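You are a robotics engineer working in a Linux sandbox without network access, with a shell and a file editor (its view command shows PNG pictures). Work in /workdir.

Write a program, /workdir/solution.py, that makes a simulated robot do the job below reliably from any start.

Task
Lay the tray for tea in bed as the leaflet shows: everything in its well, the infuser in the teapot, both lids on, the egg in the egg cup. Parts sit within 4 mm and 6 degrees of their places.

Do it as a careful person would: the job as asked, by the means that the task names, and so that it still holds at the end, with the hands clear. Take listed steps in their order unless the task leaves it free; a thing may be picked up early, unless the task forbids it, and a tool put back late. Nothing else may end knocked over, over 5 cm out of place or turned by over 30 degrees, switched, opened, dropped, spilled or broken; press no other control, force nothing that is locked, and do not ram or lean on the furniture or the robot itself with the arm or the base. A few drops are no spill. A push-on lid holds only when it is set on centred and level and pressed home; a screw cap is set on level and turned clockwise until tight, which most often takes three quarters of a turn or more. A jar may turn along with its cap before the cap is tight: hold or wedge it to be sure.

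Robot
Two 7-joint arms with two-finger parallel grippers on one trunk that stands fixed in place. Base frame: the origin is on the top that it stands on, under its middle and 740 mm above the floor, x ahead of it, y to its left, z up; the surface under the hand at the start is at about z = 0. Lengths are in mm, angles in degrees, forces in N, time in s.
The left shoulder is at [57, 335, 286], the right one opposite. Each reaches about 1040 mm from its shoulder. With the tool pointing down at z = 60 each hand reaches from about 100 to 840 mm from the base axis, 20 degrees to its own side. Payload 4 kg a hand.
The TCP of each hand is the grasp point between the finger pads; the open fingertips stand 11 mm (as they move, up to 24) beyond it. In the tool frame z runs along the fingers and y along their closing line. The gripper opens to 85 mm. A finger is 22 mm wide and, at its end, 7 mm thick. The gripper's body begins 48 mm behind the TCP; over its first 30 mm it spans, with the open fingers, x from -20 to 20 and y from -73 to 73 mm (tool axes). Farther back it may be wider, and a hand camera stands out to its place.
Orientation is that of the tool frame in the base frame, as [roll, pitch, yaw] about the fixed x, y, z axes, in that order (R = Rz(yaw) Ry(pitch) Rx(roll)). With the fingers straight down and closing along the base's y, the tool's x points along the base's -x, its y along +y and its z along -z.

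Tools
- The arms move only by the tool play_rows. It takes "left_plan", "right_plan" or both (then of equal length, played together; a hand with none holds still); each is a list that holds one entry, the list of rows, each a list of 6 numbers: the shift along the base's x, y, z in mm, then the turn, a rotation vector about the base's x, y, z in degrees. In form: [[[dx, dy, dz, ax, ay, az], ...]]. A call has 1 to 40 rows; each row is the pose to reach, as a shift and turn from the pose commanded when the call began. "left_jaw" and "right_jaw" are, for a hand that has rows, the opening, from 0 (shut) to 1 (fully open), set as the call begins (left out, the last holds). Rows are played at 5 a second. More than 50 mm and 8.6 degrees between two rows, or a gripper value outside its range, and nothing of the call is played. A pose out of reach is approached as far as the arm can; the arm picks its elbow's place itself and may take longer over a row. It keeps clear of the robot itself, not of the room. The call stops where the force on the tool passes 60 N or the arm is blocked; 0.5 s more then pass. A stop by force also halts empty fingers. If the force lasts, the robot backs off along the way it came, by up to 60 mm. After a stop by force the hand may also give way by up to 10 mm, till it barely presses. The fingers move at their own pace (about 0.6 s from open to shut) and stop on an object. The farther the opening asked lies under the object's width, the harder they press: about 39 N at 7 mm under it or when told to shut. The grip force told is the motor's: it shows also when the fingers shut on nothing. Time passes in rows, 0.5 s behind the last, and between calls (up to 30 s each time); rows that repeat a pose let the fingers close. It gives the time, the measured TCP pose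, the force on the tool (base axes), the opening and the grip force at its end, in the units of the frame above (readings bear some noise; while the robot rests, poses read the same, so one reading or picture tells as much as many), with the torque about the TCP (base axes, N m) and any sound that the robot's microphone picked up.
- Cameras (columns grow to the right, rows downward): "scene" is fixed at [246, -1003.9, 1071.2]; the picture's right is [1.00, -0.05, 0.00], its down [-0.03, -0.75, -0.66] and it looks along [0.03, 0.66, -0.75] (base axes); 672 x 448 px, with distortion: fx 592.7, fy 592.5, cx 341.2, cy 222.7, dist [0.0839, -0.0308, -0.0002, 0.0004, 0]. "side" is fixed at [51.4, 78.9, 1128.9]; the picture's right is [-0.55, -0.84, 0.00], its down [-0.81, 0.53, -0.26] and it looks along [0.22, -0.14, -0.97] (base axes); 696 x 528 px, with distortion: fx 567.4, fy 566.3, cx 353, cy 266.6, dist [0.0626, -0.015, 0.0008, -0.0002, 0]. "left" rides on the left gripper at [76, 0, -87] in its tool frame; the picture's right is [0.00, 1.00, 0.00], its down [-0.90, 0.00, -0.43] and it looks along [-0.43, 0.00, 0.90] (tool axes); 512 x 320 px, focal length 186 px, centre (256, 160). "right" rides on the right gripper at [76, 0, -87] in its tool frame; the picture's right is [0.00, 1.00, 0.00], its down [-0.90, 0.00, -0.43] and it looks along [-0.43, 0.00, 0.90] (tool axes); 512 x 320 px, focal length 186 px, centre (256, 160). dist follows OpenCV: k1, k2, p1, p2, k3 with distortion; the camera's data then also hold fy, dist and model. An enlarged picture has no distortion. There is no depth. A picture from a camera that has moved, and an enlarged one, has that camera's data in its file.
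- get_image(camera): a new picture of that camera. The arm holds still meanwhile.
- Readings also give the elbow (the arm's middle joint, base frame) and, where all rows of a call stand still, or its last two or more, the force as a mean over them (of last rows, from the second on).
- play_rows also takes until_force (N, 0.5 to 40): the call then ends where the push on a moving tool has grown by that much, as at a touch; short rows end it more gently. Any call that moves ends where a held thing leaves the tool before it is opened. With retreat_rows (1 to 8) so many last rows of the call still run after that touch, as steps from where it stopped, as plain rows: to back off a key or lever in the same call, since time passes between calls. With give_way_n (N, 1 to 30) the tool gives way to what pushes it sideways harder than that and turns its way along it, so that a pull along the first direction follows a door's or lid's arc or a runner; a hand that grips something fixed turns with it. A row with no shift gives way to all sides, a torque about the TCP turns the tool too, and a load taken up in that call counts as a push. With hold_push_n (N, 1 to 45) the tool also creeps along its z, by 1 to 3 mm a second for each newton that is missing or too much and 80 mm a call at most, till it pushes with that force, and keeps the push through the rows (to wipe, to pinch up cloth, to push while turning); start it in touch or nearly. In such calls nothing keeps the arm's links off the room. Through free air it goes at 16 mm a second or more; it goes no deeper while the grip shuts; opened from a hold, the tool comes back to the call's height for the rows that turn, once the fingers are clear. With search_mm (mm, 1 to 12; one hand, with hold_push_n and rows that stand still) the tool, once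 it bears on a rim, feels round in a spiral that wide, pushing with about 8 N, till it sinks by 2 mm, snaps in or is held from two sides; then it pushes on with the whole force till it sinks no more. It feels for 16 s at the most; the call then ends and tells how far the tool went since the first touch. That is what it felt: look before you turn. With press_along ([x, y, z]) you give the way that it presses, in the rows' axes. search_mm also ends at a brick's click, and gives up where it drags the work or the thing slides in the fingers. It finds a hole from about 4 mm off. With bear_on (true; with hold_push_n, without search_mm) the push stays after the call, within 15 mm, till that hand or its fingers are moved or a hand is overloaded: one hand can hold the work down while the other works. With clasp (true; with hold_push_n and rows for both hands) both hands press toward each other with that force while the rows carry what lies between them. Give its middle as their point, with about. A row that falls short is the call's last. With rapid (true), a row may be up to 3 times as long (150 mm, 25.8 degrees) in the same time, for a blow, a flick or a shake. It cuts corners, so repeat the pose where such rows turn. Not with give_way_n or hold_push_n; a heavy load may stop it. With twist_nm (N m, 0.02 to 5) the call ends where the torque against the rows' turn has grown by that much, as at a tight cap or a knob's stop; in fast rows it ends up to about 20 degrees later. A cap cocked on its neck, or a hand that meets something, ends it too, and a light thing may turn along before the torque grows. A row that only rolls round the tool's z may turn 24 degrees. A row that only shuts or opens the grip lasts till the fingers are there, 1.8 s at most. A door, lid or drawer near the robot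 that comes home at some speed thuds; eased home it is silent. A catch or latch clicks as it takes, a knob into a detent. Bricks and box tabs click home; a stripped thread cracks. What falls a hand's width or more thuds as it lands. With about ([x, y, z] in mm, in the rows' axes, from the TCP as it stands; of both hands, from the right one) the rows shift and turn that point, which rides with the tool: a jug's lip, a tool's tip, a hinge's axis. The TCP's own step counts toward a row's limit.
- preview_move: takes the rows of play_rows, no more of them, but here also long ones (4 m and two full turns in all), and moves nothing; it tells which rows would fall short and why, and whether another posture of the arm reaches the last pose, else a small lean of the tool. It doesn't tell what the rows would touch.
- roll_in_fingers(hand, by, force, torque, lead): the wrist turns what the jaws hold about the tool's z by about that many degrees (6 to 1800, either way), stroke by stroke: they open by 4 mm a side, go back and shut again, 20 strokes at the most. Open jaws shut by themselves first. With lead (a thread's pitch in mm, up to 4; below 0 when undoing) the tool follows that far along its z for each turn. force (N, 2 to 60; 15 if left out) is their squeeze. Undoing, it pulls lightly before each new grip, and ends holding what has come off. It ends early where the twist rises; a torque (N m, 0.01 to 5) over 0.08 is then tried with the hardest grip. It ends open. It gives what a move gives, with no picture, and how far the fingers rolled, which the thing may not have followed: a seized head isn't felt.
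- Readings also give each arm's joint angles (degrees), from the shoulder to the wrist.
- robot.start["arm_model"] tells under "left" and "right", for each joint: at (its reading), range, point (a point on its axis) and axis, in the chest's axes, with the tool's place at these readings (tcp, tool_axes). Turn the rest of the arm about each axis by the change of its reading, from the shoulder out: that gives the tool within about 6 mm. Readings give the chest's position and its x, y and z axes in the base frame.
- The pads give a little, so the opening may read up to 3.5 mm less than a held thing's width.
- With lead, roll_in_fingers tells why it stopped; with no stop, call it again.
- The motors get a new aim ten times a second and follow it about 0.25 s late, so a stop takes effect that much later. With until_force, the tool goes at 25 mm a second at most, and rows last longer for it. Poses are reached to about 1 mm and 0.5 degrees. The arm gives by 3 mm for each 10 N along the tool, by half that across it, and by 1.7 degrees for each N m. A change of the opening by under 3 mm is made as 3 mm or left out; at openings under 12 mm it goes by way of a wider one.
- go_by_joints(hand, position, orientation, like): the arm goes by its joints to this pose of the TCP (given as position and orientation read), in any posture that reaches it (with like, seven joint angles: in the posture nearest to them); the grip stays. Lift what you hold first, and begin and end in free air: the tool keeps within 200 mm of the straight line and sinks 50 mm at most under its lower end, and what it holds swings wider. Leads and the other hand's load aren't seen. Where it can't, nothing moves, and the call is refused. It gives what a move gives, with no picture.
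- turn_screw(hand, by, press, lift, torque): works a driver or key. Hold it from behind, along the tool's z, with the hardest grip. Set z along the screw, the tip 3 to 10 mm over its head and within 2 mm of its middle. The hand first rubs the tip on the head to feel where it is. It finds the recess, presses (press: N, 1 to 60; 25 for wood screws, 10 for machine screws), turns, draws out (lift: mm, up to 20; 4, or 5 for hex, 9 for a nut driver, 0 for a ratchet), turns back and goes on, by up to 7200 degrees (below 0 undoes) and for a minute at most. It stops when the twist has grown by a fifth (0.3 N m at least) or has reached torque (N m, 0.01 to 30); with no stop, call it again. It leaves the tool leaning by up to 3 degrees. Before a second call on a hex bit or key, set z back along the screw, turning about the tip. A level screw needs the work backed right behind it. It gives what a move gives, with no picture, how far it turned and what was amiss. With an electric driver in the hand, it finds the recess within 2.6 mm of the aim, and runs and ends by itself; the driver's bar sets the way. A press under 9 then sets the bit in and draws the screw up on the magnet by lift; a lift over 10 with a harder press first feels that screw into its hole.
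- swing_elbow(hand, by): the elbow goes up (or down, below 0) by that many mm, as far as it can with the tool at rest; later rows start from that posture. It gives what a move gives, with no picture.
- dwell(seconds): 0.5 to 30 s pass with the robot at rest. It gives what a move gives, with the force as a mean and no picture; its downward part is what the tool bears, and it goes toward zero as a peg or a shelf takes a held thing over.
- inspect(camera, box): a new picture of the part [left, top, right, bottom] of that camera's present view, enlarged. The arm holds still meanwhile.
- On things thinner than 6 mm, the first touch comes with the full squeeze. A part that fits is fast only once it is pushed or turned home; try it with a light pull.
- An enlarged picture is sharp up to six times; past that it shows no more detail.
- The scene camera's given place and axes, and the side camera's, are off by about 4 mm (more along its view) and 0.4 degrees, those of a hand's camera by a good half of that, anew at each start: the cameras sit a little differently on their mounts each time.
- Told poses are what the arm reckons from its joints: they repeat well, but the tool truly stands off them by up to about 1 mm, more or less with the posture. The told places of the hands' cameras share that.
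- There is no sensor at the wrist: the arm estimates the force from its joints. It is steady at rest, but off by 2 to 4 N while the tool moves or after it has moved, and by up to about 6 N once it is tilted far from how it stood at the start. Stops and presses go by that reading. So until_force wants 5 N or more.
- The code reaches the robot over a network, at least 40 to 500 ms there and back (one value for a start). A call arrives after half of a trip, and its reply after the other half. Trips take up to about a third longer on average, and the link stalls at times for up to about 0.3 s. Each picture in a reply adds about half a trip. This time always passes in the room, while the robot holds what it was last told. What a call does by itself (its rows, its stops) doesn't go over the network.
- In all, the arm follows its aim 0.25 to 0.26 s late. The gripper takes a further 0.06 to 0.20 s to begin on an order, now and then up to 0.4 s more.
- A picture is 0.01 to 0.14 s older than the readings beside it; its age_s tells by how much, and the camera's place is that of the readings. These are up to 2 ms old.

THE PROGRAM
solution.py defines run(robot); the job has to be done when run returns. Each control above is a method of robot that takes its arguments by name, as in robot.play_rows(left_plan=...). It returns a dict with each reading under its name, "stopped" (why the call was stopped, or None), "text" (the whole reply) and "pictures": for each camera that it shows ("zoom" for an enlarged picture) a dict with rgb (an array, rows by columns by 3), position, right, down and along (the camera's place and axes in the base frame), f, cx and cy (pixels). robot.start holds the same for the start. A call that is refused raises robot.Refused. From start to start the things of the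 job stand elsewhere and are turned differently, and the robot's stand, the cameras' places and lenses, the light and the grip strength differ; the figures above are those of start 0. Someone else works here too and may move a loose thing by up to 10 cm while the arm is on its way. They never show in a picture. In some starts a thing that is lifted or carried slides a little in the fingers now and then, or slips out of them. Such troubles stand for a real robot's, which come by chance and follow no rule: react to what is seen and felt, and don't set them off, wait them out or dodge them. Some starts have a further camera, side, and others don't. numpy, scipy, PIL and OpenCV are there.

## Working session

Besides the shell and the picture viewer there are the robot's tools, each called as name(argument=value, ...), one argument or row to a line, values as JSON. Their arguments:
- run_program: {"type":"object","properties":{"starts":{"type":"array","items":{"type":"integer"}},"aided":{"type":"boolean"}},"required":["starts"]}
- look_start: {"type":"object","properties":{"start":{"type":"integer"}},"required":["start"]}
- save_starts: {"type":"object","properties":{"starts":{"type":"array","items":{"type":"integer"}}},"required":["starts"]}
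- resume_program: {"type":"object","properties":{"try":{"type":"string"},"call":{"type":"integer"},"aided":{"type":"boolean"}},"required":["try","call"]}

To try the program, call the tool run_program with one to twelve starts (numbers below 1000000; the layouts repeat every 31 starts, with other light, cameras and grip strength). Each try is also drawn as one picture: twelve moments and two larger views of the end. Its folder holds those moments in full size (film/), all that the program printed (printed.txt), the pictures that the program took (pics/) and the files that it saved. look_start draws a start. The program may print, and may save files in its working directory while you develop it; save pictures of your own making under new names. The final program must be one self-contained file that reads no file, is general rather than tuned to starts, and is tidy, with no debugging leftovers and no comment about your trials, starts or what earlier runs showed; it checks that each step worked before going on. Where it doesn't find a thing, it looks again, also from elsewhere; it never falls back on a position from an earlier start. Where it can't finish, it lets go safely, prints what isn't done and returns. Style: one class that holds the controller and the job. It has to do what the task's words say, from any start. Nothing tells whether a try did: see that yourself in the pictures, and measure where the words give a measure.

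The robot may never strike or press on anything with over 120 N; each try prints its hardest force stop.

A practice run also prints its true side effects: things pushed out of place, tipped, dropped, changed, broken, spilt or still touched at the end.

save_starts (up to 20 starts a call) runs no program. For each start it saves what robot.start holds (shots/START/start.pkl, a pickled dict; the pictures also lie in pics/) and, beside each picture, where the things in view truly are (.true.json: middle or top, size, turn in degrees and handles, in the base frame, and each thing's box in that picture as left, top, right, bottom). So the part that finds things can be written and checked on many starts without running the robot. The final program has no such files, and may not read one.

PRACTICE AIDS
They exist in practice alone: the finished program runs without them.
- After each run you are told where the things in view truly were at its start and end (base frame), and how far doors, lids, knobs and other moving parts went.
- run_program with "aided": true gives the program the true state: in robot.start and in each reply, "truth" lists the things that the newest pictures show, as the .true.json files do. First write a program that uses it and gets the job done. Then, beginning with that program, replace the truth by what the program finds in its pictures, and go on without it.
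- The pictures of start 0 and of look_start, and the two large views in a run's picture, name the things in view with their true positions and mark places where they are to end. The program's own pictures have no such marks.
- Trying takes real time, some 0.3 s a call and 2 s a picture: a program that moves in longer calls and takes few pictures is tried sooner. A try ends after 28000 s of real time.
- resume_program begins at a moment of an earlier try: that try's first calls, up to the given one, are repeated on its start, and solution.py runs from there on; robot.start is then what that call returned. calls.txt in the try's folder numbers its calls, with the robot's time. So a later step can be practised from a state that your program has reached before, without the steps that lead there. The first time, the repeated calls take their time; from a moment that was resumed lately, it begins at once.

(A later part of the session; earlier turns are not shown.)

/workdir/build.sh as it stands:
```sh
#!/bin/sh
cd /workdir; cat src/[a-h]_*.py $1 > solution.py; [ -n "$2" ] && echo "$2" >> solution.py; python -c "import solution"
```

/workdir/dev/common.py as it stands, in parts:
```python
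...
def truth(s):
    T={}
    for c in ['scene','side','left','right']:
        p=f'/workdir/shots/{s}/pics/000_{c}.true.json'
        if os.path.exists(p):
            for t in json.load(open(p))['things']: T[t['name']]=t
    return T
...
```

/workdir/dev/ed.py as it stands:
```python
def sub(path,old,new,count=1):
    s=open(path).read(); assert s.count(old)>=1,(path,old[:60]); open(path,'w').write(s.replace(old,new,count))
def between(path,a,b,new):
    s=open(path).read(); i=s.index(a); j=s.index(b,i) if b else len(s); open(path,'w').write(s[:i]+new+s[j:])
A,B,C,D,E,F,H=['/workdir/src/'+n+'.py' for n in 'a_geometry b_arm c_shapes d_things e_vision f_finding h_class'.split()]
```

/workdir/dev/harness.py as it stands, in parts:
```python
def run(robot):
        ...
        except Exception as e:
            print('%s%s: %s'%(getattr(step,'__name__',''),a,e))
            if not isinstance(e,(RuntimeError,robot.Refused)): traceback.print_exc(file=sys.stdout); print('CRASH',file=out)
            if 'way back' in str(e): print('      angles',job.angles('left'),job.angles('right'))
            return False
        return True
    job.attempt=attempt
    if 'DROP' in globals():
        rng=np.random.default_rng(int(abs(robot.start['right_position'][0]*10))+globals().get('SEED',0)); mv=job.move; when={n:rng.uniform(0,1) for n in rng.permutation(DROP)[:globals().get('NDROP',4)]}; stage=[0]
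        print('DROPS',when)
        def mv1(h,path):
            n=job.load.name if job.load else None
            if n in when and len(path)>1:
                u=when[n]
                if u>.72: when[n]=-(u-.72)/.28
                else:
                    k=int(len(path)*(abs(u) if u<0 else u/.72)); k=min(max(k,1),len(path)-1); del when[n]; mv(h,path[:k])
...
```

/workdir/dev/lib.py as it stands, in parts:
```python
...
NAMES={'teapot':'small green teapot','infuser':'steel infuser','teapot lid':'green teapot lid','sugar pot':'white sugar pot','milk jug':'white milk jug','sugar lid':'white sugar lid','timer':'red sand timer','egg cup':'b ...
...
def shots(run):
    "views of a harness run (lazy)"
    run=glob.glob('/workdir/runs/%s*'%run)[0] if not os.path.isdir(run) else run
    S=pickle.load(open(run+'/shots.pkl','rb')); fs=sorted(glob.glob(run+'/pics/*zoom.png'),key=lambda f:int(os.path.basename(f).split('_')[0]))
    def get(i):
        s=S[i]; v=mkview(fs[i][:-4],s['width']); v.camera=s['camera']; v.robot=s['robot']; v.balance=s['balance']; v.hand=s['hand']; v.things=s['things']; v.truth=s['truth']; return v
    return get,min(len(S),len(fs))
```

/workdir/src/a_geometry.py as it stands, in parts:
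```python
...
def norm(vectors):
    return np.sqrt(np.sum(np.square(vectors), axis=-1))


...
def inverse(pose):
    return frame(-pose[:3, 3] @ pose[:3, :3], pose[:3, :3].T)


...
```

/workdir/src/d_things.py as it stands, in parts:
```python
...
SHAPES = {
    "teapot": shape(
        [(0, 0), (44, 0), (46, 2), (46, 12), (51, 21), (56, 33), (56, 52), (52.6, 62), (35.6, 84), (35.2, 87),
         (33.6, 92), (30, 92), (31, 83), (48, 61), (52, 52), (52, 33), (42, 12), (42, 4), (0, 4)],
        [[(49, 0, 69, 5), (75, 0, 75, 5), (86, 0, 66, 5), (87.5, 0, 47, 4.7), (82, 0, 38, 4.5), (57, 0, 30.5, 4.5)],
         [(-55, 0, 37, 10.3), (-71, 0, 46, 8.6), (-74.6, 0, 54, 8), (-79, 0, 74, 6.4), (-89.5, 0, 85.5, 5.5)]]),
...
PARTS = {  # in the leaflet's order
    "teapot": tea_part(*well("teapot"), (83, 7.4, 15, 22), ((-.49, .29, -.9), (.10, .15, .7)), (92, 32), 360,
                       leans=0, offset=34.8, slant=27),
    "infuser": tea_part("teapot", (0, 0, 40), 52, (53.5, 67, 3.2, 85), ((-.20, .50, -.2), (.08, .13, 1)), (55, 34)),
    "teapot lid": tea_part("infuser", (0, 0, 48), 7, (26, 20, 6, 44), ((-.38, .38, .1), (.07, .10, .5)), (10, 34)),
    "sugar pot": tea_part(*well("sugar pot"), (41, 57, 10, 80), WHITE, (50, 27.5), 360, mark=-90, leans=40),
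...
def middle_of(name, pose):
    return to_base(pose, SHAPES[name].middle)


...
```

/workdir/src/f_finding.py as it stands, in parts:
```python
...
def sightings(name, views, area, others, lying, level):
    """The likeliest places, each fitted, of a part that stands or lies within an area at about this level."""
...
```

```bash
cd /workdir && sed -n 1,60p runs/035_start2002/log.txt | cut -c1-200; tail -3 runs/035_start2002/log.txt | cut -c1-300
```

```text
        p13 infuser ok s0.60 c0.82 n450 tilt 0.3 [ 127.7 -170.8    0.8] ERR [0.9 0.2 0.3] yaw -0.0 ttilt 0 
        p13 cup ok s0.66 c0.62 n771 tilt 0.5 [391.3 316.    8.4] ERR [1.1 1.3 0.3] yaw -0.1 ttilt 0 
        p13 sugar pot ok s0.66 c0.85 n390 tilt 0.6 [ 261.3 -491.5    1.9] ERR [ 1.3 -0.3  1.9] yaw -41.0 ttilt 0 ?
        p13 egg ring ok s0.59 c0.86 n429 tilt 5.2 [233.1 351.7   5.6]  
        p13 egg cup ok s0.60 c0.66 n478 tilt 0.6 [319.5 230.5   6.1] ERR [ 1.3  0.5 -2.4] yaw -0.0 ttilt 0 
        p13 timer ok s0.59 c0.84 n227 tilt 0.2 [289.1 317.8   8.5] ERR [1.2 0.9 0.5] yaw -33.0 ttilt 0 
        p13 sugar lid ok s0.66 c0.94 n346 tilt 12.8 [339.1 404.6   5.4] ERR [1.2 1.  0.5] yaw -0.0 ttilt 13 
        p13 milk jug ok s0.54 c0.76 n643 tilt 0.4 [ 490.1 -496.5    3.3] ERR [0.5 0.3 3.3] yaw -0.3 ttilt 0 
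        p13 teapot ok s0.51 c0.58 n789 tilt 0.4 [ 390.  -276.4    9.2] ERR [0.7 0.6 1.2] yaw -0.2 ttilt 0 
        p13 teapot lid ok s0.50 c0.87 n503 tilt 0.8 [ 189.5 -293.9    9.1] ERR [0.3 0.1 0.6] yaw -0.0 ttilt 0 
      spot ['teapot', 'infuser'] True lost set() [] [([389.0, -277.0, 54.0], 0)]
   78 surveyed [736, 584, -616] tray ERR [ 0.8  0.1 -0. ] yaw -0.0 ttilt 0 leaflet ERR [ 0.7  0.6 -0.2] yaw -0.4  egg ERR [1.5 0.9 0.8] yaw 0.0 ttilt 0 1 [670.0, 515.0, 53.0]
   78 #33 p14 lay teapot
  112 #35 p14 pick teapot right (120, 0, -34.8) yaw 0
        p15 teapot ok s0.57 c0.62 n310 tilt 0.1 [ 389.4 -275.2    8.5] ERR [0.4 1.8 0.5] yaw -0.1 ttilt 0 
        p16 teapot ok s0.58 c0.53 n271 tilt 0.2 [ 389.4 -274.7    8.7] ERR [0.3 2.2 0.7] yaw -0.1 ttilt 0 
        p17 teapot ok s0.53 c0.49 n238 tilt 0.8 [ 390.  -274.9    8.3] ERR [0.3 2.  0.3] yaw 0.4 ttilt 0 
        p18 teapot ok s0.53 c0.52 n238 tilt 0.9 [ 389.8 -274.9    8.4] ERR [0.1 2.  0.4] yaw 0.4 ttilt 0 
      jaw right 0 7.8 35.8 lean 27
  125 #45 p19 carry 
  129 #46 p19 put 
        p20 teapot ok s0.50 c0.40 n195 tilt 2.0 off [ 2.4  3.  50.2  1.8] ERR [1.2 0.6 0.1] yaw -0.2 ttilt 2 
        p22 teapot ok s0.54 c0.32 n196 tilt 0.4 off [-0.1 -0.5 14.5 -0.2] ERR [ 1.5 -0.   0.6] yaw -0.3 ttilt 1 
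      ! #52 stopped in row 9 (right hand): the force on the tool changed by as much as was asked; the  
        p23 teapot ok s0.57 c0.38 n205 tilt 0.6 off [0.7 0.7 0.5 0.3] ERR [ 2.1  0.2 -0.4] yaw 0.3 ttilt 1 
  137 #53 p24 release 
        p24 teapot ok s0.56 c0.49 n303 tilt 0.1 off [-0.4  1.2  0.2  1.3] ERR [ 1.1 -0.2  0.3] yaw 0.3 ttilt 0 
  141 #56 p25 lay infuser
  156 #60 p25 pick infuser left (315, 0, 0) yaw 120
        p26 infuser ok s0.79 c0.94 n215 tilt 0.4 [ 127.6 -171.6    0.4] ERR [ 0.7 -0.7 -0.1] yaw -0.0 ttilt 0 
        p27 infuser ok s0.80 c0.86 n216 tilt 0.4 [ 127.3 -171.7   -0. ] ERR [ 0.5 -0.9 -0.5] yaw -0.0 ttilt 0 
        p28 infuser ok s0.79 c0.82 n218 tilt 0.3 [ 127.4 -171.7    0.2] ERR [ 0.5 -0.9 -0.3] yaw -0.0 ttilt 0 
      jaw left 0 67.7 36.3 lean 0
  168 #68 p29 carry 
  172 #69 p29 put 
        p30 infuser ok s0.73 c0.80 n204 tilt 0.2 off [ -0.3   0.1  74.  119.9] ERR [ 1.3 -0.5  0.8] yaw -0.0 ttilt 0 
        p30 teapot ok s0.63 c0.51 n202 tilt 0.0 off [-0.5  1.   1.   1.5] ERR [ 1.1 -0.4  1.3] yaw 0.4 ttilt 0 
        p32 infuser ok s0.74 c0.84 n204 tilt 0.2 off [ -0.3   1.   58.3 120. ] ERR [ 1.1 -0.2  0.1] yaw -0.0 ttilt 0 
        p32 teapot ok s0.62 c0.45 n186 tilt 0.1 off [-0.6  1.   1.1  1.5] ERR [ 1.2 -0.3  1.5] yaw 0.3 ttilt 0 
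      ! #75 stopped in row 29 (left hand): the force on the tool changed by as much as was asked; the  
        p33 infuser ok s0.74 c0.84 n149 tilt 0.9 off [  0.3  -0.8  -0.2 119.9] ERR [ 0.7  0.3 -0.2] yaw 0.0 ttilt 0 
  183 #76 p34 release 
        p34 infuser ok s0.72 c0.92 n177 tilt 0.6 off [  1.8   0.4  -1.7 119.9] ERR [ 1.  -0.7 -0.7] yaw 0.0 ttilt 0 
  186 #79 p35 lay teapot lid
  194 #81 p35 pick teapot lid left (345, -10, 0) yaw 135
        p36 teapot lid ok s0.67 c0.79 n163 tilt 0.3 [ 190.  -294.4    8.9] ERR [ 1.  -0.4  0.4] yaw -0.0 ttilt 0 
        p37 teapot lid ok s0.64 c0.65 n163 tilt 0.2 [ 189.9 -294.5    8.6] ERR [ 0.9 -0.4  0.1] yaw -0.0 ttilt 0 
        p38 teapot lid ok s0.64 c0.45 n145 tilt 0.1 [ 190.2 -294.6    8.8] ERR [ 1.1 -0.6  0.3] yaw -0.0 ttilt 0 
      jaw left 0 20.0 35.6 lean 10
  206 #89 p39 carry 
  210 #90 p39 put 
        p40 teapot lid ok s0.64 c0.52 n129 tilt 0.6 off [ -0.5   0.5  28.3 134.8] ERR [1.3 0.7 0.6] yaw -0.0 ttilt 0 
        p40 infuser ok s0.73 c0.71 n59 tilt 1.0 off [  1.4   0.4  -1.6 119.9] ERR [ 1.2 -0.4 -0.6] yaw -0.0 ttilt 0 
        p42 teapot lid ok s0.66 c0.51 n129 tilt 0.2 off [  0.4  -0.5  13.4 135.3] ERR [ 1.   0.6 -0.2] yaw 0.0 ttilt 0 
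        p42 infuser ok s0.71 c0.15 n35 tilt 1.1 off [  1.6   0.3  -1.4 119.9] ERR [ 0.9 -0.5 -0.4] yaw 0.0 ttilt 0 
      ! #96 stopped in row 9 (left hand): the force on the tool changed by as much as was asked; the c 
        p43 teapot lid ok s0.53 c0.50 n99 tilt 0.1 off [  0.8   0.3  -0.5 134.8] ERR [ 1.  -0.4  0. ] yaw -0.0 ttilt 0 
  217 #97 p44 release 
        p44 teapot lid ok s0.56 c0.81 n127 tilt 0.5 off [  1.    0.1  -1.3 134.8] ERR [ 0.8 -0.4 -1.7] yaw -0.0 ttilt 0 
  221 #100 p45 lay sugar pot
The tray is laid.
end 607.0 cpu 92
TRUE teapot 1.0/1/0, infuser 1.1/-0/0, teapot lid 1.1/0/0, sugar pot 1.0/-1/0, milk jug 0.0/1/0, sugar lid 1.1/0/0, timer 1.4/1/0, egg cup 1.5/-0/0, egg 1.4/0/0, cup 0.5/0/0
```

View /workdir/runs/035_start2002/film.png

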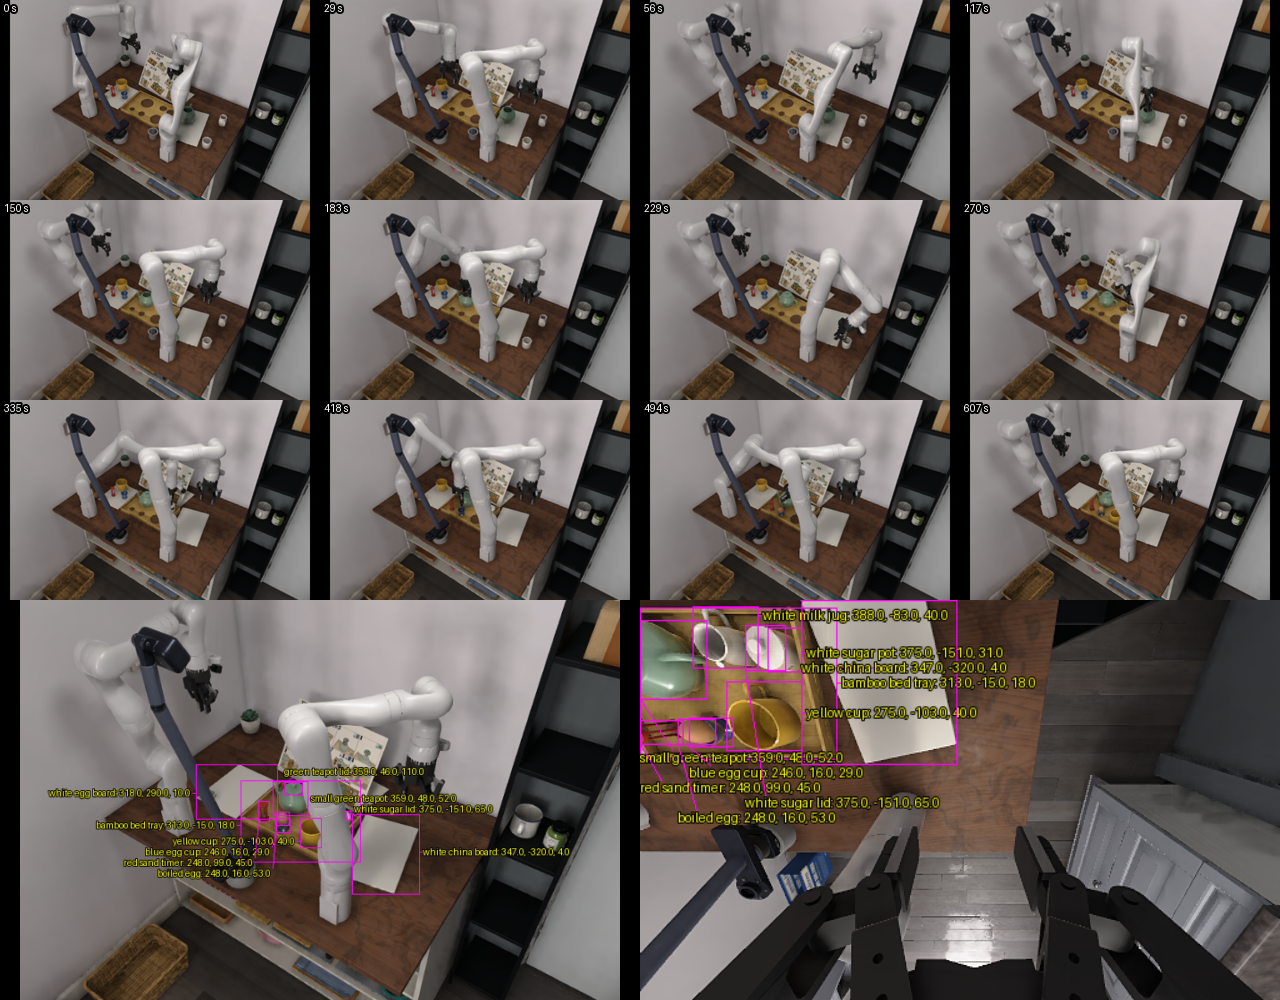

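```bash
cd /workdir && sed -n 40,80p dev/lib.py; cat dev/t_find.py; ls runs/*/shots.pkl | wc -l
```

```text
    "views of a harness run (lazy)"
    run=glob.glob('/workdir/runs/%s*'%run)[0] if not os.path.isdir(run) else run
    S=pickle.load(open(run+'/shots.pkl','rb')); fs=sorted(glob.glob(run+'/pics/*zoom.png'),key=lambda f:int(os.path.basename(f).split('_')[0]))
    def get(i):
        s=S[i]; v=mkview(fs[i][:-4],s['width']); v.camera=s['camera']; v.robot=s['robot']; v.balance=s['balance']; v.hand=s['hand']; v.things=s['things']; v.truth=s['truth']; return v
    return get,min(len(S),len(fs))
exec(open('/workdir/dev/lib.py').read())
import pickle; cal=pickle.load(open('out/cal.pkl','rb'))
for run in [r for r in RUNS if len(sys.argv)<2 or r.split('start')[1] in sys.argv[1:]]:
    V,T=survey(run); t0=time.time()
    for v in V: v.balance=np.array([.23,-.5])
    tr=find_tray(V); t1=time.time(); m=mount_errors(tr.pose,V); t2=time.time()
    S=[mkview(run+'/pics/000_'+h) for h in HANDS]
    for v,h in zip(S,HANDS): v.hand=h
    for v in V+S: v.camera=v.told@m.mounts[v.hand]
    bal={h:deck_chroma(m.tray,[v for v in V if v.hand==h]) for h in HANDS}
    for v in V+S: v.balance=bal[v.hand]
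    table,leaf=find_table_and_leaflet(m.tray,V+S); t3=time.time()
    print(run[-8:],'tray %.2f'%tr.score,step_between(true_pose(T,'tray'),m.tray)[[0,1,5]],len(m.hands),[ (step_between(np.eye(4),m.mounts[h])-cal[run][0][h])[:3] for h in HANDS],'table',table,'leaf %.2f'%leaf.score,step_between(true_pose(T,'leaflet'),leaf.pose)[[0,1,5]])
    known={'tray':m.tray,'leaflet':leaf.pose}; F=find_parts(LOOKS,V,WHOLE_TOP,known); out=[]
    for n in LOOKS:
        if n not in F: out.append(n+' MISSING'); continue
        if n not in NAMES: out.append('ring %s'%F[n][:3,3].round()); continue
        t=T[NAMES[n]]; d=to_base(F[n],np.array([0,OFF.get(n,0),t['size'][2]/2]))-t['centre']
        out.append('%s %.1f'%(n,norm(d))+(' y%d'%wrapped(azimuth(F[n][:,0])-t['yaw'],LOOKS[n].period) if len(SHAPES[n].balls) else ''))
    print('    ',' | '.join(out),' t %.1f %.1f %.1f %.1f'%(t1-t0,t2-t1,t3-t2,time.time()-t3))
66
```

```bash
cd /workdir && cat > dev/t_col.py <<'E'
exec(open('/workdir/dev/lib.py').read())
OLD=PARTS['teapot'].colour.copy(); NEW=np.array([(-.44,.30,-.6),(.11,.15,.8)])
for run in sorted(glob.glob('/workdir/runs/03[135]_*')):
    if not os.path.exists(run+'/shots.pkl'): continue
    get,n=shots(run); V=[get(i) for i in range(14)]; later=get(15); th=later.things
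    for v in V: v.camera=v.told@inverse(next(w for w in map(get,range(14,n)) if w.hand==v.hand).told)@next(w for w in map(get,range(14,n)) if w.hand==v.hand).camera; v.balance=next(w for w in map(get,range(14,n)) if w.hand==v.hand).balance
    oth=[(SHAPES[k],th[k]) for k in ('tray','leaflet')]; row=[]; T=later.truth[NAMES['teapot']]['centre']
    for col in (OLD,NEW):
        PARTS['teapot'].colour=col
        r=sightings('teapot',V,np.array([-64,-616,736,584]),oth,False,4)
        good=[s for s in r if norm(middle_of('teapot',s.pose)-T)<10]; bad=[s for s in r if s not in good]
        g=max(good,key=lambda s:s.merit) if good else Record(merit=0,colour=0)
        row.append('true m%.2f c%.2f false %.2f'%(g.merit,g.colour,max([s.merit for s in bad]+[0])))
    print(run[-13:],' | '.join(row),flush=True)
E
timeout 550 python dev/t_col.py
```

```text
Traceback (most recent call last):
  File "/workdir/dev/t_col.py", line 11, in <module>
    good=[s for s in r if norm(middle_of('teapot',s.pose)-T)<10]; bad=[s for s in r if s not in good]
                                                                                       ^^^^^^^^^^^^^
ValueError: The truth value of an array with more than one element is ambiguous. Use a.any() or a.all()
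```

```bash
cd /workdir && sed -i 's/bad=\[s for s in r if s not in good\]/bad=[s for s in r if norm(middle_of("teapot",s.pose)-T)>=10]/' dev/t_col.py && timeout 550 python dev/t_col.py
```

```text
031_start1009 true m0.65 c0.52 false 0.12 | true m0.65 c0.59 false 0.17
031_start1011 true m0.64 c0.58 false 0.26 | true m0.64 c0.64 false 0.24
031_start1012 true m0.53 c0.61 false 0.31 | true m0.53 c0.69 false 0.16
031_start1013 true m0.58 c0.63 false 0.33 | true m0.58 c0.73 false 0.31
031_start1014 true m0.61 c0.54 false 0.13 | true m0.63 c0.60 false 0.18
031_start1015 true m0.61 c0.57 false 0.18 | true m0.61 c0.65 false 0.15
031_start1016 true m0.60 c0.55 false 0.31 | true m0.60 c0.62 false 0.31
031_start1017 true m0.53 c0.56 false 0.12 | true m0.53 c0.63 false 0.18
031_start1018 true m0.57 c0.52 false 0.26 | true m0.57 c0.61 false 0.25
031_start1019 true m0.58 c0.59 false 0.34 | true m0.58 c0.67 false 0.32
033_start1016 true m0.61 c0.55 false 0.33 | true m0.61 c0.62 false 0.33
033_start1020 true m0.58 c0.58 false 0.15 | true m0.58 c0.66 false 0.15
033_start1021 true m0.46 c0.62 false 0.23 | true m0.46 c0.70 false 0.23
033_start1022 true m0.50 c0.64 false 0.29 | true m0.50 c0.72 false 0.16
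033_start1023 true m0.62 c0.61 false 0.30 | true m0.62 c0.68 false 0.28
033_start1024 true m0.57 c0.65 false 0.24 | true m0.57 c0.73 false 0.24
033_start1025 true m0.50 c0.60 false 0.22 | true m0.50 c0.68 false 0.21
033_start1026 true m0.53 c0.62 false 0.31 | true m0.53 c0.71 false 0.30
033_start1027 true m0.54 c0.63 false 0.28 | true m0.54 c0.72 false 0.27
033_start1028 true m0.53 c0.57 false 0.29 | true m0.53 c0.68 false 0.29
033_start1029 true m0.60 c0.51 false 0.26 | true m0.60 c0.63 false 0.25
033_start1030 true m0.53 c0.61 false 0.28 | true m0.53 c0.71 false 0.28
035_start2002 true m0.51 c0.59 false 0.23 | true m0.51 c0.68 false 0.22
```

```bash
cd /workdir && python - <<'E'
exec(open('/workdir/dev/ed.py').read())
sub(D,"((-.49, .29, -.9), (.10, .15, .7))","((-.44, .30, -.6), (.11, .15, .8))")
sub('/workdir/dev/harness.py',"when={n:rng.uniform(0,1) for","when={n:rng.uniform(*globals().get('URANGE',(0,1))) for")
E
./build.sh dev/harness.py "ONLY=DROP=['teapot']; URANGE=(.25,.45)"
```

```text
(no output)
```

run_program(
  starts=[2002,2003,2005,2006,2008,2009,2010,2001],
  aided=true,
)

```text
start 2002: the program ran to its end; ended at 189 s after 85 calls; force stops 0; side effects: none; picture: runs/036_start2002/film.png
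truly, at the start (base frame, mm): bamboo bed tray middle [313.0, -15.0, 18.0], turned -90.0 degrees; small green teapot middle [389.0, -277.0, 54.0], turned 12.0 degrees; yellow cup middle [390.0, 300.0, 42.0], turned 180.0 degrees; white milk jug middle [482.0, -502.0, 34.0], turned 124.0 degrees; white sugar pot middle [260.0, -491.0, 25.0], turned 41.0 degrees; blue egg cup middle [318.0, 230.0, 31.0], turned 180.0 degrees; red sand timer middle [288.0, 317.0, 47.0], turned 89.0 degrees; steel infuser middle [127.0, -171.0, 28.0], turned -142.0 degrees; green teapot lid middle [189.0, -294.0, 24.0], turned 166.0 degrees; white sugar lid middle [338.0, 407.0, 20.0], turned 92.0 degrees; boiled egg middle [204.0, 406.0, 27.0], turned 8.0 degrees; tea tray leaflet middle [582.0, 27.0, 133.0], turned -96.0 degrees; white china board middle [347.0, -320.0, 4.0], turned 12.0 degrees; white egg board middle [318.0, 290.0, 10.0], turned -90.0 degrees; succulent middle [670.0, 515.0, 53.0], turned -160.0 degrees
truly, at the end (base frame, mm): bamboo bed tray middle [313.0, -15.0, 18.0], turned -90.0 degrees; small green teapot middle [358.0, 48.0, 52.0], turned -90.0 degrees; yellow cup middle [390.0, 300.0, 42.0], turned 180.0 degrees; white milk jug middle [482.0, -502.0, 34.0], turned 124.0 degrees; white sugar pot middle [260.0, -491.0, 25.0], turned 41.0 degrees; blue egg cup middle [318.0, 230.0, 31.0], turned 180.0 degrees; red sand timer middle [288.0, 317.0, 47.0], turned 89.0 degrees; steel infuser middle [127.0, -171.0, 28.0], turned -142.0 degrees; green teapot lid middle [189.0, -294.0, 24.0], turned 166.0 degrees; white sugar lid middle [338.0, 407.0, 20.0], turned 92.0 degrees; boiled egg middle [204.0, 406.0, 27.0], turned 8.0 degrees; white egg board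 middle [318.0, 290.0, 10.0], turned -90.0 degrees; white china board middle [347.0, -320.0, 4.0], turned 12.0 degrees
['infuser', 'teapot lid', 'sugar pot', 'milk jug', 'sugar lid', 'timer', 'egg cup', 'egg', 'cup']

start 2003: the program ran to its end; ended at 159 s after 80 calls; force stops 0; side effects: none; picture: runs/036_start2003/film.png
truly, at the start (base frame, mm): bamboo bed tray middle [313.0, -15.0, 18.0], turned -90.0 degrees; small green teapot middle [389.0, -277.0, 54.0], turned 12.0 degrees; yellow cup middle [413.0, 279.0, 42.0], turned -11.0 degrees; white milk jug middle [621.0, -398.0, 34.0], turned 56.0 degrees; white sugar pot middle [356.0, -486.0, 25.0], turned 170.0 degrees; blue egg cup middle [320.0, 237.0, 31.0], turned 177.0 degrees; red sand timer middle [314.0, 310.0, 47.0], turned -98.0 degrees; steel infuser middle [489.0, -481.0, 28.0], turned -89.0 degrees; green teapot lid middle [242.0, -436.0, 24.0], turned -143.0 degrees; white sugar lid middle [292.0, 377.0, 24.0], turned -4.0 degrees; boiled egg middle [377.0, 424.0, 27.0], turned 54.0 degrees; tea tray leaflet middle [613.0, -32.0, 133.0], turned -92.0 degrees; white egg board middle [324.0, 297.0, 10.0], turned -93.0 degrees; white china board middle [347.0, -320.0, 4.0], turned 12.0 degrees; succulent middle [670.0, 515.0, 53.0], turned -160.0 degrees
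truly, at the end (base frame, mm): bamboo bed tray middle [313.0, -15.0, 18.0], turned -90.0 degrees; small green teapot middle [359.0, 47.0, 52.0], turned -90.0 degrees; yellow cup middle [413.0, 279.0, 42.0], turned -11.0 degrees; white milk jug middle [621.0, -398.0, 34.0], turned 56.0 degrees; white sugar pot middle [356.0, -486.0, 25.0], turned 170.0 degrees; blue egg cup middle [320.0, 237.0, 31.0], turned 177.0 degrees; red sand timer middle [314.0, 310.0, 47.0], turned -98.0 degrees; steel infuser middle [489.0, -481.0, 28.0], turned -89.0 degrees; green teapot lid middle [242.0, -436.0, 24.0], turned -143.0 degrees; white sugar lid middle [292.0, 377.0, 24.0], turned -4.0 degrees; boiled egg middle [377.0, 424.0, 27.0], turned 54.0 degrees; white egg board middle [324.0, 297.0, 10.0], turned -93.0 degrees; white china board middle [347.0, -320.0, 4.0], turned 12.0 degrees
['infuser', 'teapot lid', 'sugar pot', 'milk jug', 'sugar lid', 'timer', 'egg cup', 'egg', 'cup']

start 2005: the program ran to its end; ended at 167 s after 83 calls; force stops 0; side effects: none; picture: runs/036_start2005/film.png
truly, at the start (base frame, mm): bamboo bed tray middle [313.0, -15.0, 18.0], turned -90.0 degrees; small green teapot middle [384.0, -361.0, 54.0], turned 4.0 degrees; yellow cup middle [390.0, 300.0, 42.0], turned 180.0 degrees; white milk jug middle [649.0, -286.0, 34.0], turned -39.0 degrees; white sugar pot middle [411.0, -475.0, 31.0], turned -138.0 degrees; blue egg cup middle [318.0, 230.0, 31.0], turned 180.0 degrees; red sand timer middle [288.0, 295.0, 47.0], turned 180.0 degrees; steel infuser middle [225.0, -302.0, 36.0], turned -48.0 degrees; green teapot lid middle [146.0, -151.0, 16.0], turned 1.0 degrees; white sugar lid middle [189.0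, 472.0, 16.0], turned -83.0 degrees; boiled egg middle [127.0, 254.0, 27.0], turned -174.0 degrees; white egg board middle [318.0, 290.0, 10.0], turned -90.0 degrees; tea tray leaflet middle [586.0, 20.0, 133.0], turned -86.0 degrees; succulent middle [670.0, 515.0, 53.0], turned -160.0 degrees; white china board middle [384.0, -368.0, 4.0], turned 8.0 degrees
truly, at the end (base frame, mm): bamboo bed tray middle [313.0, -15.0, 18.0], turned -90.0 degrees; small green teapot middle [360.0, 47.0, 52.0], turned -90.0 degrees; yellow cup middle [390.0, 300.0, 42.0], turned 180.0 degrees; white milk jug middle [649.0, -286.0, 34.0], turned -39.0 degrees; white sugar pot middle [411.0, -475.0, 31.0], turned -138.0 degrees; blue egg cup middle [318.0, 230.0, 31.0], turned 180.0 degrees; red sand timer middle [288.0, 295.0, 47.0], turned 180.0 degrees; steel infuser middle [225.0, -302.0, 36.0], turned -48.0 degrees; green teapot lid middle [146.0, -151.0, 16.0], turned 1.0 degrees; white sugar lid middle [189.0, 472.0, 16.0], turned -83.0 degrees; boiled egg middle [127.0, 254.0, 27.0], turned -174.0 degrees; white egg board middle [318.0, 290.0, 10.0], turned -90.0 degrees; white china board middle [384.0, -368.0, 4.0], turned 8.0 degrees
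['infuser', 'teapot lid', 'sugar pot', 'milk jug', 'sugar lid', 'timer', 'egg cup', 'egg', 'cup']

start 2006: the program ran to its end; ended at 208 s after 84 calls; force stops 0; side effects: none; picture: runs/036_start2006/film.png
truly, at the start (base frame, mm): bamboo bed tray middle [326.0, 38.0, 18.0], turned -89.0 degrees; small green teapot middle [389.0, -227.0, 54.0], turned 12.0 degrees; yellow cup middle [406.0, 358.0, 42.0], turned 179.0 degrees; white milk jug middle [470.0, -413.0, 34.0], turned -176.0 degrees; white sugar pot middle [593.0, -255.0, 25.0], turned -78.0 degrees; blue egg cup middle [304.0, 429.0, 31.0], turned 134.0 degrees; red sand timer middle [307.0, 309.0, 47.0], turned -47.0 degrees; steel infuser middle [209.0, -233.0, 36.0], turned 141.0 degrees; green teapot lid middle [272.0, -381.0, 24.0], turned 61.0 degrees; white sugar lid middle [225.0, 338.0, 24.0], turned 88.0 degrees; boiled egg middle [402.0, 470.0, 27.0], turned -42.0 degrees; tea tray leaflet middle [602.0, 40.0, 133.0], turned -90.0 degrees; white egg board middle [334.0, 349.0, 10.0], turned -91.0 degrees; white china board middle [347.0, -270.0, 4.0], turned 12.0 degrees; succulent middle [670.0, 565.0, 53.0], turned -160.0 degrees
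truly, at the end (base frame, mm): bamboo bed tray middle [326.0, 38.0, 18.0], turned -89.0 degrees; small green teapot middle [370.0, 102.0, 52.0], turned -89.0 degrees; yellow cup middle [406.0, 358.0, 42.0], turned 179.0 degrees; white milk jug middle [470.0, -413.0, 34.0], turned -176.0 degrees; white sugar pot middle [593.0, -255.0, 25.0], turned -78.0 degrees; blue egg cup middle [304.0, 429.0, 31.0], turned 134.0 degrees; red sand timer middle [307.0, 309.0, 47.0], turned -47.0 degrees; steel infuser middle [209.0, -233.0, 36.0], turned 141.0 degrees; green teapot lid middle [272.0, -381.0, 24.0], turned 61.0 degrees; white sugar lid middle [225.0, 338.0, 24.0], turned 88.0 degrees; boiled egg middle [402.0, 470.0, 27.0], turned -42.0 degrees; white egg board middle [334.0, 349.0, 10.0], turned -91.0 degrees
['infuser', 'teapot lid', 'sugar pot', 'milk jug', 'sugar lid', 'timer', 'egg cup', 'egg', 'cup']

start 2008: the program ran to its end; ended at 171 s after 83 calls; force stops 0; side effects: none; picture: runs/036_start2008/film.png
truly, at the start (base frame, mm): bamboo bed tray middle [316.0, -63.0, 18.0], turned -91.0 degrees; small green teapot middle [396.0, -341.0, 54.0], turned 14.0 degrees; yellow cup middle [390.0, 250.0, 42.0], turned 180.0 degrees; white milk jug middle [586.0, -312.0, 34.0], turned 26.0 degrees; white sugar pot middle [357.0, -448.0, 33.0], turned 14.0 degrees; blue egg cup middle [318.0, 180.0, 31.0], turned 180.0 degrees; red sand timer middle [288.0, 245.0, 47.0], turned 180.0 degrees; steel infuser middle [473.0, -530.0, 28.0], turned 27.0 degrees; green teapot lid middle [242.0, -499.0, 24.0], turned 26.0 degrees; white sugar lid middle [238.0, 185.0, 24.0], turned 180.0 degrees; boiled egg middle [263.0, 337.0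, 35.0], turned -29.0 degrees; tea tray leaflet middle [583.0, -24.0, 133.0], turned -94.0 degrees; white china board middle [357.0, -386.0, 4.0], turned 14.0 degrees; white egg board middle [318.0, 240.0, 10.0], turned -90.0 degrees
truly, at the end (base frame, mm): bamboo bed tray middle [316.0, -63.0, 18.0], turned -91.0 degrees; small green teapot middle [363.0, -2.0, 52.0], turned -91.0 degrees; yellow cup middle [390.0, 250.0, 42.0], turned 180.0 degrees; white milk jug middle [586.0, -312.0, 34.0], turned 26.0 degrees; white sugar pot middle [357.0, -448.0, 33.0], turned 14.0 degrees; blue egg cup middle [318.0, 180.0, 31.0], turned 180.0 degrees; red sand timer middle [288.0, 245.0, 47.0], turned 180.0 degrees; steel infuser middle [473.0, -530.0, 28.0], turned 27.0 degrees; green teapot lid middle [242.0, -499.0, 24.0], turned 26.0 degrees; white sugar lid middle [238.0, 185.0, 24.0], turned 180.0 degrees; boiled egg middle [263.0, 337.0, 35.0], turned -29.0 degrees; white egg board middle [318.0, 240.0, 10.0], turned -90.0 degrees; white china board middle [357.0, -386.0, 4.0], turned 14.0 degrees
['infuser', 'teapot lid', 'sugar pot', 'milk jug', 'sugar lid', 'timer', 'egg cup', 'egg', 'cup']

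start 2009: the program ran to its end; ended at 174 s after 88 calls; force stops 0; side effects: none; picture: runs/036_start2009/film.png
truly, at the start (base frame, mm): bamboo bed tray middle [313.0, 35.0, 18.0], turned -90.0 degrees; small green teapot middle [392.0, -258.0, 54.0], turned 10.0 degrees; yellow cup middle [390.0, 350.0, 42.0], turned 180.0 degrees; white milk jug middle [619.0, -263.0, 34.0], turned -116.0 degrees; white sugar pot middle [227.0, -268.0, 33.0], turned 104.0 degrees; blue egg cup middle [318.0, 280.0, 31.0], turned 180.0 degrees; red sand timer middle [288.0, 345.0, 47.0], turned 180.0 degrees; steel infuser middle [215.0, -438.0, 33.0], turned -18.0 degrees; green teapot lid middle [332.0, -462.0, 16.0], turned -93.0 degrees; white sugar lid middle [238.0, 285.0, 24.0], turned 180.0 degrees; boiled egg middle [321.0, 500.0, 19.0], turned -1.0 degrees; tea tray leaflet middle [587.0, 37.0, 133.0], turned -91.0 degrees; white china board middle [349.0, -300.0, 4.0], turned 10.0 degrees; white egg board middle [318.0, 340.0, 10.0], turned -90.0 degrees; succulent middle [670.0, 565.0, 53.0], turned -160.0 degrees
truly, at the end (base frame, mm): bamboo bed tray middle [313.0, 35.0, 18.0], turned -90.0 degrees; small green teapot middle [359.0, 97.0, 52.0], turned -89.0 degrees; yellow cup middle [390.0, 350.0, 42.0], turned 180.0 degrees; white milk jug middle [619.0, -263.0, 34.0], turned -116.0 degrees; white sugar pot middle [227.0, -268.0, 33.0], turned 104.0 degrees; blue egg cup middle [318.0, 280.0, 31.0], turned 180.0 degrees; red sand timer middle [288.0, 345.0, 47.0], turned 180.0 degrees; steel infuser middle [215.0, -438.0, 33.0], turned -18.0 degrees; green teapot lid middle [332.0, -462.0, 16.0], turned -93.0 degrees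; white sugar lid middle [238.0, 285.0, 24.0], turned 180.0 degrees; boiled egg middle [321.0, 500.0, 19.0], turned -1.0 degrees; white egg board middle [318.0, 340.0, 10.0], turned -90.0 degrees; white china board middle [349.0, -300.0, 4.0], turned 10.0 degrees
['infuser', 'teapot lid', 'sugar pot', 'milk jug', 'sugar lid', 'timer', 'egg cup', 'egg', 'cup']

start 2010: the program ran to its end; ended at 170 s after 84 calls; force stops 0; side effects: none; picture: runs/036_start2010/film.png
truly, at the start (base frame, mm): bamboo bed tray middle [313.0, -65.0, 18.0], turned -90.0 degrees; small green teapot middle [388.0, -327.0, 54.0], turned 12.0 degrees; yellow cup middle [390.0, 250.0, 42.0], turned 180.0 degrees; white milk jug middle [471.0, -407.0, 42.0], turned -78.0 degrees; white sugar pot middle [490.0, -518.0, 25.0], turned -141.0 degrees; blue egg cup middle [391.0, 364.0, 23.0], turned 168.0 degrees; red sand timer middle [281.0, 276.0, 47.0], turned -115.0 degrees; steel infuser middle [198.0, -374.0, 36.0], turned -56.0 degrees; green teapot lid middle [342.0, -558.0, 16.0], turned 107.0 degrees; white sugar lid middle [238.0, 185.0, 24.0], turned 180.0 degrees; boiled egg middle [192.0, 378.0, 27.0], turned -95.0 degrees; tea tray leaflet middle [590.0, -15.0, 133.0], turned -83.0 degrees; white egg board middle [318.0, 240.0, 10.0], turned -90.0 degrees; white china board middle [347.0, -370.0, 4.0], turned 12.0 degrees
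truly, at the end (base frame, mm): bamboo bed tray middle [313.0, -65.0, 18.0], turned -90.0 degrees; small green teapot middle [360.0, -2.0, 52.0], turned -90.0 degrees; yellow cup middle [390.0, 250.0, 42.0], turned 180.0 degrees; white milk jug middle [471.0, -407.0, 42.0], turned -78.0 degrees; white sugar pot middle [490.0, -518.0, 25.0], turned -141.0 degrees; blue egg cup middle [391.0, 364.0, 23.0], turned 168.0 degrees; red sand timer middle [281.0, 276.0, 47.0], turned -115.0 degrees; steel infuser middle [198.0, -374.0, 36.0], turned -56.0 degrees; green teapot lid middle [342.0, -558.0, 16.0], turned 107.0 degrees; white sugar lid middle [238.0, 185.0, 24.0], turned 180.0 degrees; boiled egg middle [192.0, 378.0, 27.0], turned -95.0 degrees; white egg board middle [318.0, 240.0, 10.0], turned -90.0 degrees; white china board middle [347.0, -370.0, 4.0], turned 12.0 degrees
['infuser', 'teapot lid', 'sugar pot', 'milk jug', 'sugar lid', 'timer', 'egg cup', 'egg', 'cup']

start 2001: the program ran to its end; ended at 201 s after 87 calls; force stops 0; side effects: none; picture: runs/036_start2001/film.png
truly, at the start (base frame, mm): bamboo bed tray middle [313.0, 35.0, 18.0], turned -90.0 degrees; small green teapot middle [389.0, -245.0, 54.0], turned 12.0 degrees; yellow cup middle [390.0, 350.0, 42.0], turned 180.0 degrees; white milk jug middle [463.0, -443.0, 34.0], turned 105.0 degrees; white sugar pot middle [347.0, -417.0, 29.0], turned 41.0 degrees; blue egg cup middle [99.0, 459.0, 23.0], turned 92.0 degrees; red sand timer middle [308.0, 385.0, 47.0], turned 38.0 degrees; steel infuser middle [141.0, -228.0, 28.0], turned -61.0 degrees; green teapot lid middle [269.0, -403.0, 24.0], turned 99.0 degrees; white sugar lid middle [238.0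, 285.0, 24.0], turned 180.0 degrees; boiled egg middle [363.0, 475.0, 27.0], turned 134.0 degrees; white egg board middle [318.0, 340.0, 10.0], turned -90.0 degrees; tea tray leaflet middle [593.0, 83.0, 133.0], turned -94.0 degrees; white china board middle [348.0, -289.0, 4.0], turned 12.0 degrees; succulent middle [670.0, 565.0, 53.0], turned -160.0 degrees
truly, at the end (base frame, mm): bamboo bed tray middle [313.0, 35.0, 18.0], turned -90.0 degrees; small green teapot middle [359.0, 98.0, 52.0], turned -91.0 degrees; yellow cup middle [390.0, 350.0, 42.0], turned 180.0 degrees; white milk jug middle [463.0, -443.0, 34.0], turned 105.0 degrees; white sugar pot middle [347.0, -417.0, 29.0], turned 41.0 degrees; red sand timer middle [308.0, 385.0, 47.0], turned 38.0 degrees; steel infuser middle [141.0, -228.0, 28.0], turned -61.0 degrees; green teapot lid middle [269.0, -403.0, 24.0], turned 99.0 degrees; white sugar lid middle [238.0, 285.0, 24.0], turned 180.0 degrees; boiled egg middle [363.0, 475.0, 27.0], turned 134.0 degrees; white egg board middle [318.0, 340.0, 10.0], turned -90.0 degrees; white china board middle [348.0, -289.0, 4.0], turned 12.0 degrees
['infuser', 'teapot lid', 'sugar pot', 'milk jug', 'sugar lid', 'timer', 'egg cup', 'egg', 'cup']
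```

```bash
cd /workdir; for d in runs/036_*; do echo "== $d"; sed -n '/DROPPED/,$p' $d/log.txt | grep -v "^ *[0-9]* #.*\(recover\|carry\|put\|release\)\|force on the tool" | cut -c1-170 | head -9; tail -1 $d/log.txt; done
```

```text
== runs/036_start2001
lay('teapot',): DROPPED at [368.  -9.  56.]
      jaw right 0 0.0 32.0 lean 27
  124 #50 p19 lay teapot
  124 #50 p19 search teapot
        p21 teapot ok s0.52 c0.54 n843 tilt 0.6 [315.3 -51.3  14.6] ERR [-0.1 -0.4  0.6] yaw 0.5 ttilt 0 
      spot ['teapot'] True lost set() [] [([315.0, -51.0, 60.0], 0)]
  160 #61 p22 pick teapot left (345, 0, 34.8) yaw 0
        p23 teapot ok s0.62 c0.51 n305 tilt 0.3 [315.4 -50.8  14.7] ERR [ 0.6 -0.1  0.7] yaw 0.4 ttilt 0 
        p24 teapot ok s0.61 c0.49 n265 tilt 0.2 [315.6 -50.9  15.3] ERR [ 0.7 -0.1  1.3] yaw 0.5 ttilt 0 
TRUE teapot 1.0/-1/0
== runs/036_start2002
lay('teapot',): DROPPED at [369. -53.  56.]
      jaw right 0 0.0 26.2 lean 27
  121 #50 p19 lay teapot
  121 #50 p19 search teapot
        p21 teapot ok s0.54 c0.59 n525 tilt 12.8 [ 279.7 -100.    16.3] ERR [0.5 0.6 1.1] yaw -0.8 ttilt 12 
      spot ['teapot'] True lost set() [] [([269.0, -102.0, 60.0], 12)]
  150 #59 p22 pick teapot right (165, 0, -34.8) yaw 0
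        p23 teapot ok s0.62 c0.56 n308 tilt 12.2 [279.1 -99.8  16. ] ERR [0.5 1.  1. ] yaw -0.1 ttilt 12 
        p24 teapot ok s0.60 c0.49 n270 tilt 12.3 [279.1 -99.8  16.2] ERR [0.4 1.  1.2] yaw -0.2 ttilt 12 
TRUE teapot 1.4/0/0
== runs/036_start2003
TRUE teapot 0.0/0/0
== runs/036_start2005
lay('teapot',): DROPPED at [ 372. -157.   55.]
      jaw right 0 0.0 27.2 lean 27
  105 #48 p18 lay teapot
  105 #48 p18 search teapot
        p20 teapot ok s0.62 c0.57 n1069 tilt 18.4 [ 347.5 -161.2   28.4] ERR [0.3 0.3 1. ] yaw -0.4 ttilt 18 
      spot ['teapot'] True lost set() [] [([347.0, -147.0, 71.0], 18)]
  134 #57 p21 pick teapot right (120, 0, -34.8) yaw 0
        p22 teapot ok s0.67 c0.48 n325 tilt 18.5 [ 347.4 -160.9   28.2] ERR [0.4 0.7 0.8] yaw -0.2 ttilt 18 
        p23 teapot ok s0.68 c0.47 n297 tilt 18.5 [ 347.5 -160.7   28.7] ERR [0.6 0.9 1.3] yaw -0.3 ttilt 18 
TRUE teapot 1.0/0/0
== runs/036_start2006
lay('teapot',): DROPPED at [376.  -1.  56.]
      jaw right 0 0.0 19.3 lean 27
  128 #47 p18 lay teapot
  128 #47 p18 search teapot
        p20 teapot ok s0.58 c0.62 n906 tilt 0.7 [331.7 -39.9  15.8] ERR [ 0.1 -0.8  1.8] yaw 0.3 ttilt 0 
      spot ['teapot'] True lost set() [] [([331.0, -39.0, 60.0], 0)]
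  167 #58 p21 pick teapot left (345, 0, 34.8) yaw 0
        p22 teapot ok s0.56 c0.64 n305 tilt 0.1 [330.6 -39.9  15.5] ERR [-0.4 -0.8  1.5] yaw 0.1 ttilt 0 
        p23 teapot ok s0.57 c0.59 n270 tilt 0.2 [330.8 -39.8  15.6] ERR [-0.3 -0.7  1.6] yaw 0.0 ttilt 0 
TRUE teapot 1.5/0/0
== runs/036_start2008
lay('teapot',): DROPPED at [ 375. -123.   56.]
      jaw right 0 0.0 20.5 lean 27
  109 #48 p18 lay teapot
  109 #48 p18 search teapot
        p20 teapot ok s0.68 c0.58 n923 tilt 0.4 [ 356.4 -174.    14.7] ERR [0.1 0.1 0.7] yaw -0.2 ttilt 0 
      spot ['teapot'] True lost set() [] [([356.0, -174.0, 60.0], 0)]
  137 #57 p21 pick teapot right (60, 0, 34.8) yaw 0
        p22 teapot ok s0.71 c0.60 n300 tilt 0.3 [ 356.  -173.4   14.6] ERR [0.  0.8 0.6] yaw -0.3 ttilt 0 
        p23 teapot ok s0.70 c0.52 n261 tilt 0.4 [ 355.9 -173.4   14.9] ERR [0.  0.9 0.9] yaw -0.3 ttilt 0 
TRUE teapot 0.2/0/0
== runs/036_start2009
lay('teapot',): DROPPED at [377. -94.  56.]
      jaw right 0 0.0 28.6 lean 27
  104 #49 p19 lay teapot
  104 #49 p19 search teapot
      spot ['teapot'] True lost set() [] [([375.0, -97.0, 69.0], 31)]
  111 #56 p22 study teapot
        p22 teapot ok s0.63 c0.68 n301 tilt 30.8 [ 370.2 -119.9   30. ] ERR [-1.4  0.4  0.5] yaw 0.5 ttilt 31 
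  144 #62 p23 pick teapot left (75, 0, -34.8) yaw 0
        p24 teapot ok s0.61 c0.48 n351 tilt 30.8 [ 371.6 -119.8   30.5] ERR [0.  0.5 1. ] yaw 0.2 ttilt 31 
TRUE teapot 0.0/1/0
== runs/036_start2010
lay('teapot',): DROPPED at [ 377. -203.   56.]
      jaw right 0 0.0 17.2 lean 27
  109 #48 p18 lay teapot
  109 #48 p18 search teapot
        p20 teapot ok s0.63 c0.61 n1081 tilt 20.4 [ 363.8 -217.4   28.7] ERR [ 0.5 -0.3 -0.2] yaw 0.8 ttilt 21 
      spot ['teapot'] True lost set() [] [([363.0, -201.0, 72.0], 21)]
  137 #57 p21 pick teapot right (90, 0, -34.8) yaw 0
        p22 teapot ok s0.68 c0.54 n343 tilt 21.0 [ 363.5 -217.6   28.9] ERR [ 0.4 -0.1 -0.2] yaw 0.4 ttilt 21 
        p23 teapot ok s0.66 c0.47 n308 tilt 20.9 [ 363.4 -217.4   29.2] ERR [ 0.5 -0.   0.2] yaw 0.1 ttilt 21 
TRUE teapot 1.4/0/0
```

```bash
cd /workdir && sed -n '/surveyed/,$p' runs/036_start2003/log.txt | grep -v "  p[0-9]" | cut -c1-170 | head -12; ./build.sh dev/harness.py "DROP=['sugar pot','milk jug','cup','egg cup','infuser','sugar lid']; NDROP=3; URANGE=(.25,.6)"
```

```text
   66 surveyed [736, 580, -620] tray ERR [-0.9 -0.2  0. ] yaw -0.0 ttilt 0 leaflet ERR [-1.2  0.2 -0.2] yaw 0.3 t egg ERR [-1.2  0.6  1. ] yaw 0.0 ttilt 0 1 [670.0, 515.0
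   66 #33 p14 lay teapot
   90 #35 p14 pick teapot right (105, 0, -34.8) yaw 0
      jaw right 0 7.5 44.8 lean 27
   98 #43 p18 carry 
      ! #44 stopped in row 4 (right hand): the held thing left the tool; the commanded pose is now the 
lay('teapot',): the right arm was stopped: stopped in row 4 (right hand): the held thing left the tool; the commanded pose is now the measured one
  100 #44 p18 recover 
      jaw right 0 0.0 36.3 lean 27
  100 #45 p18 lay teapot
  100 #45 p18 search teapot
      spot ['teapot'] True lost set() [] [([374.0, -287.0, 54.0], 0)]
```

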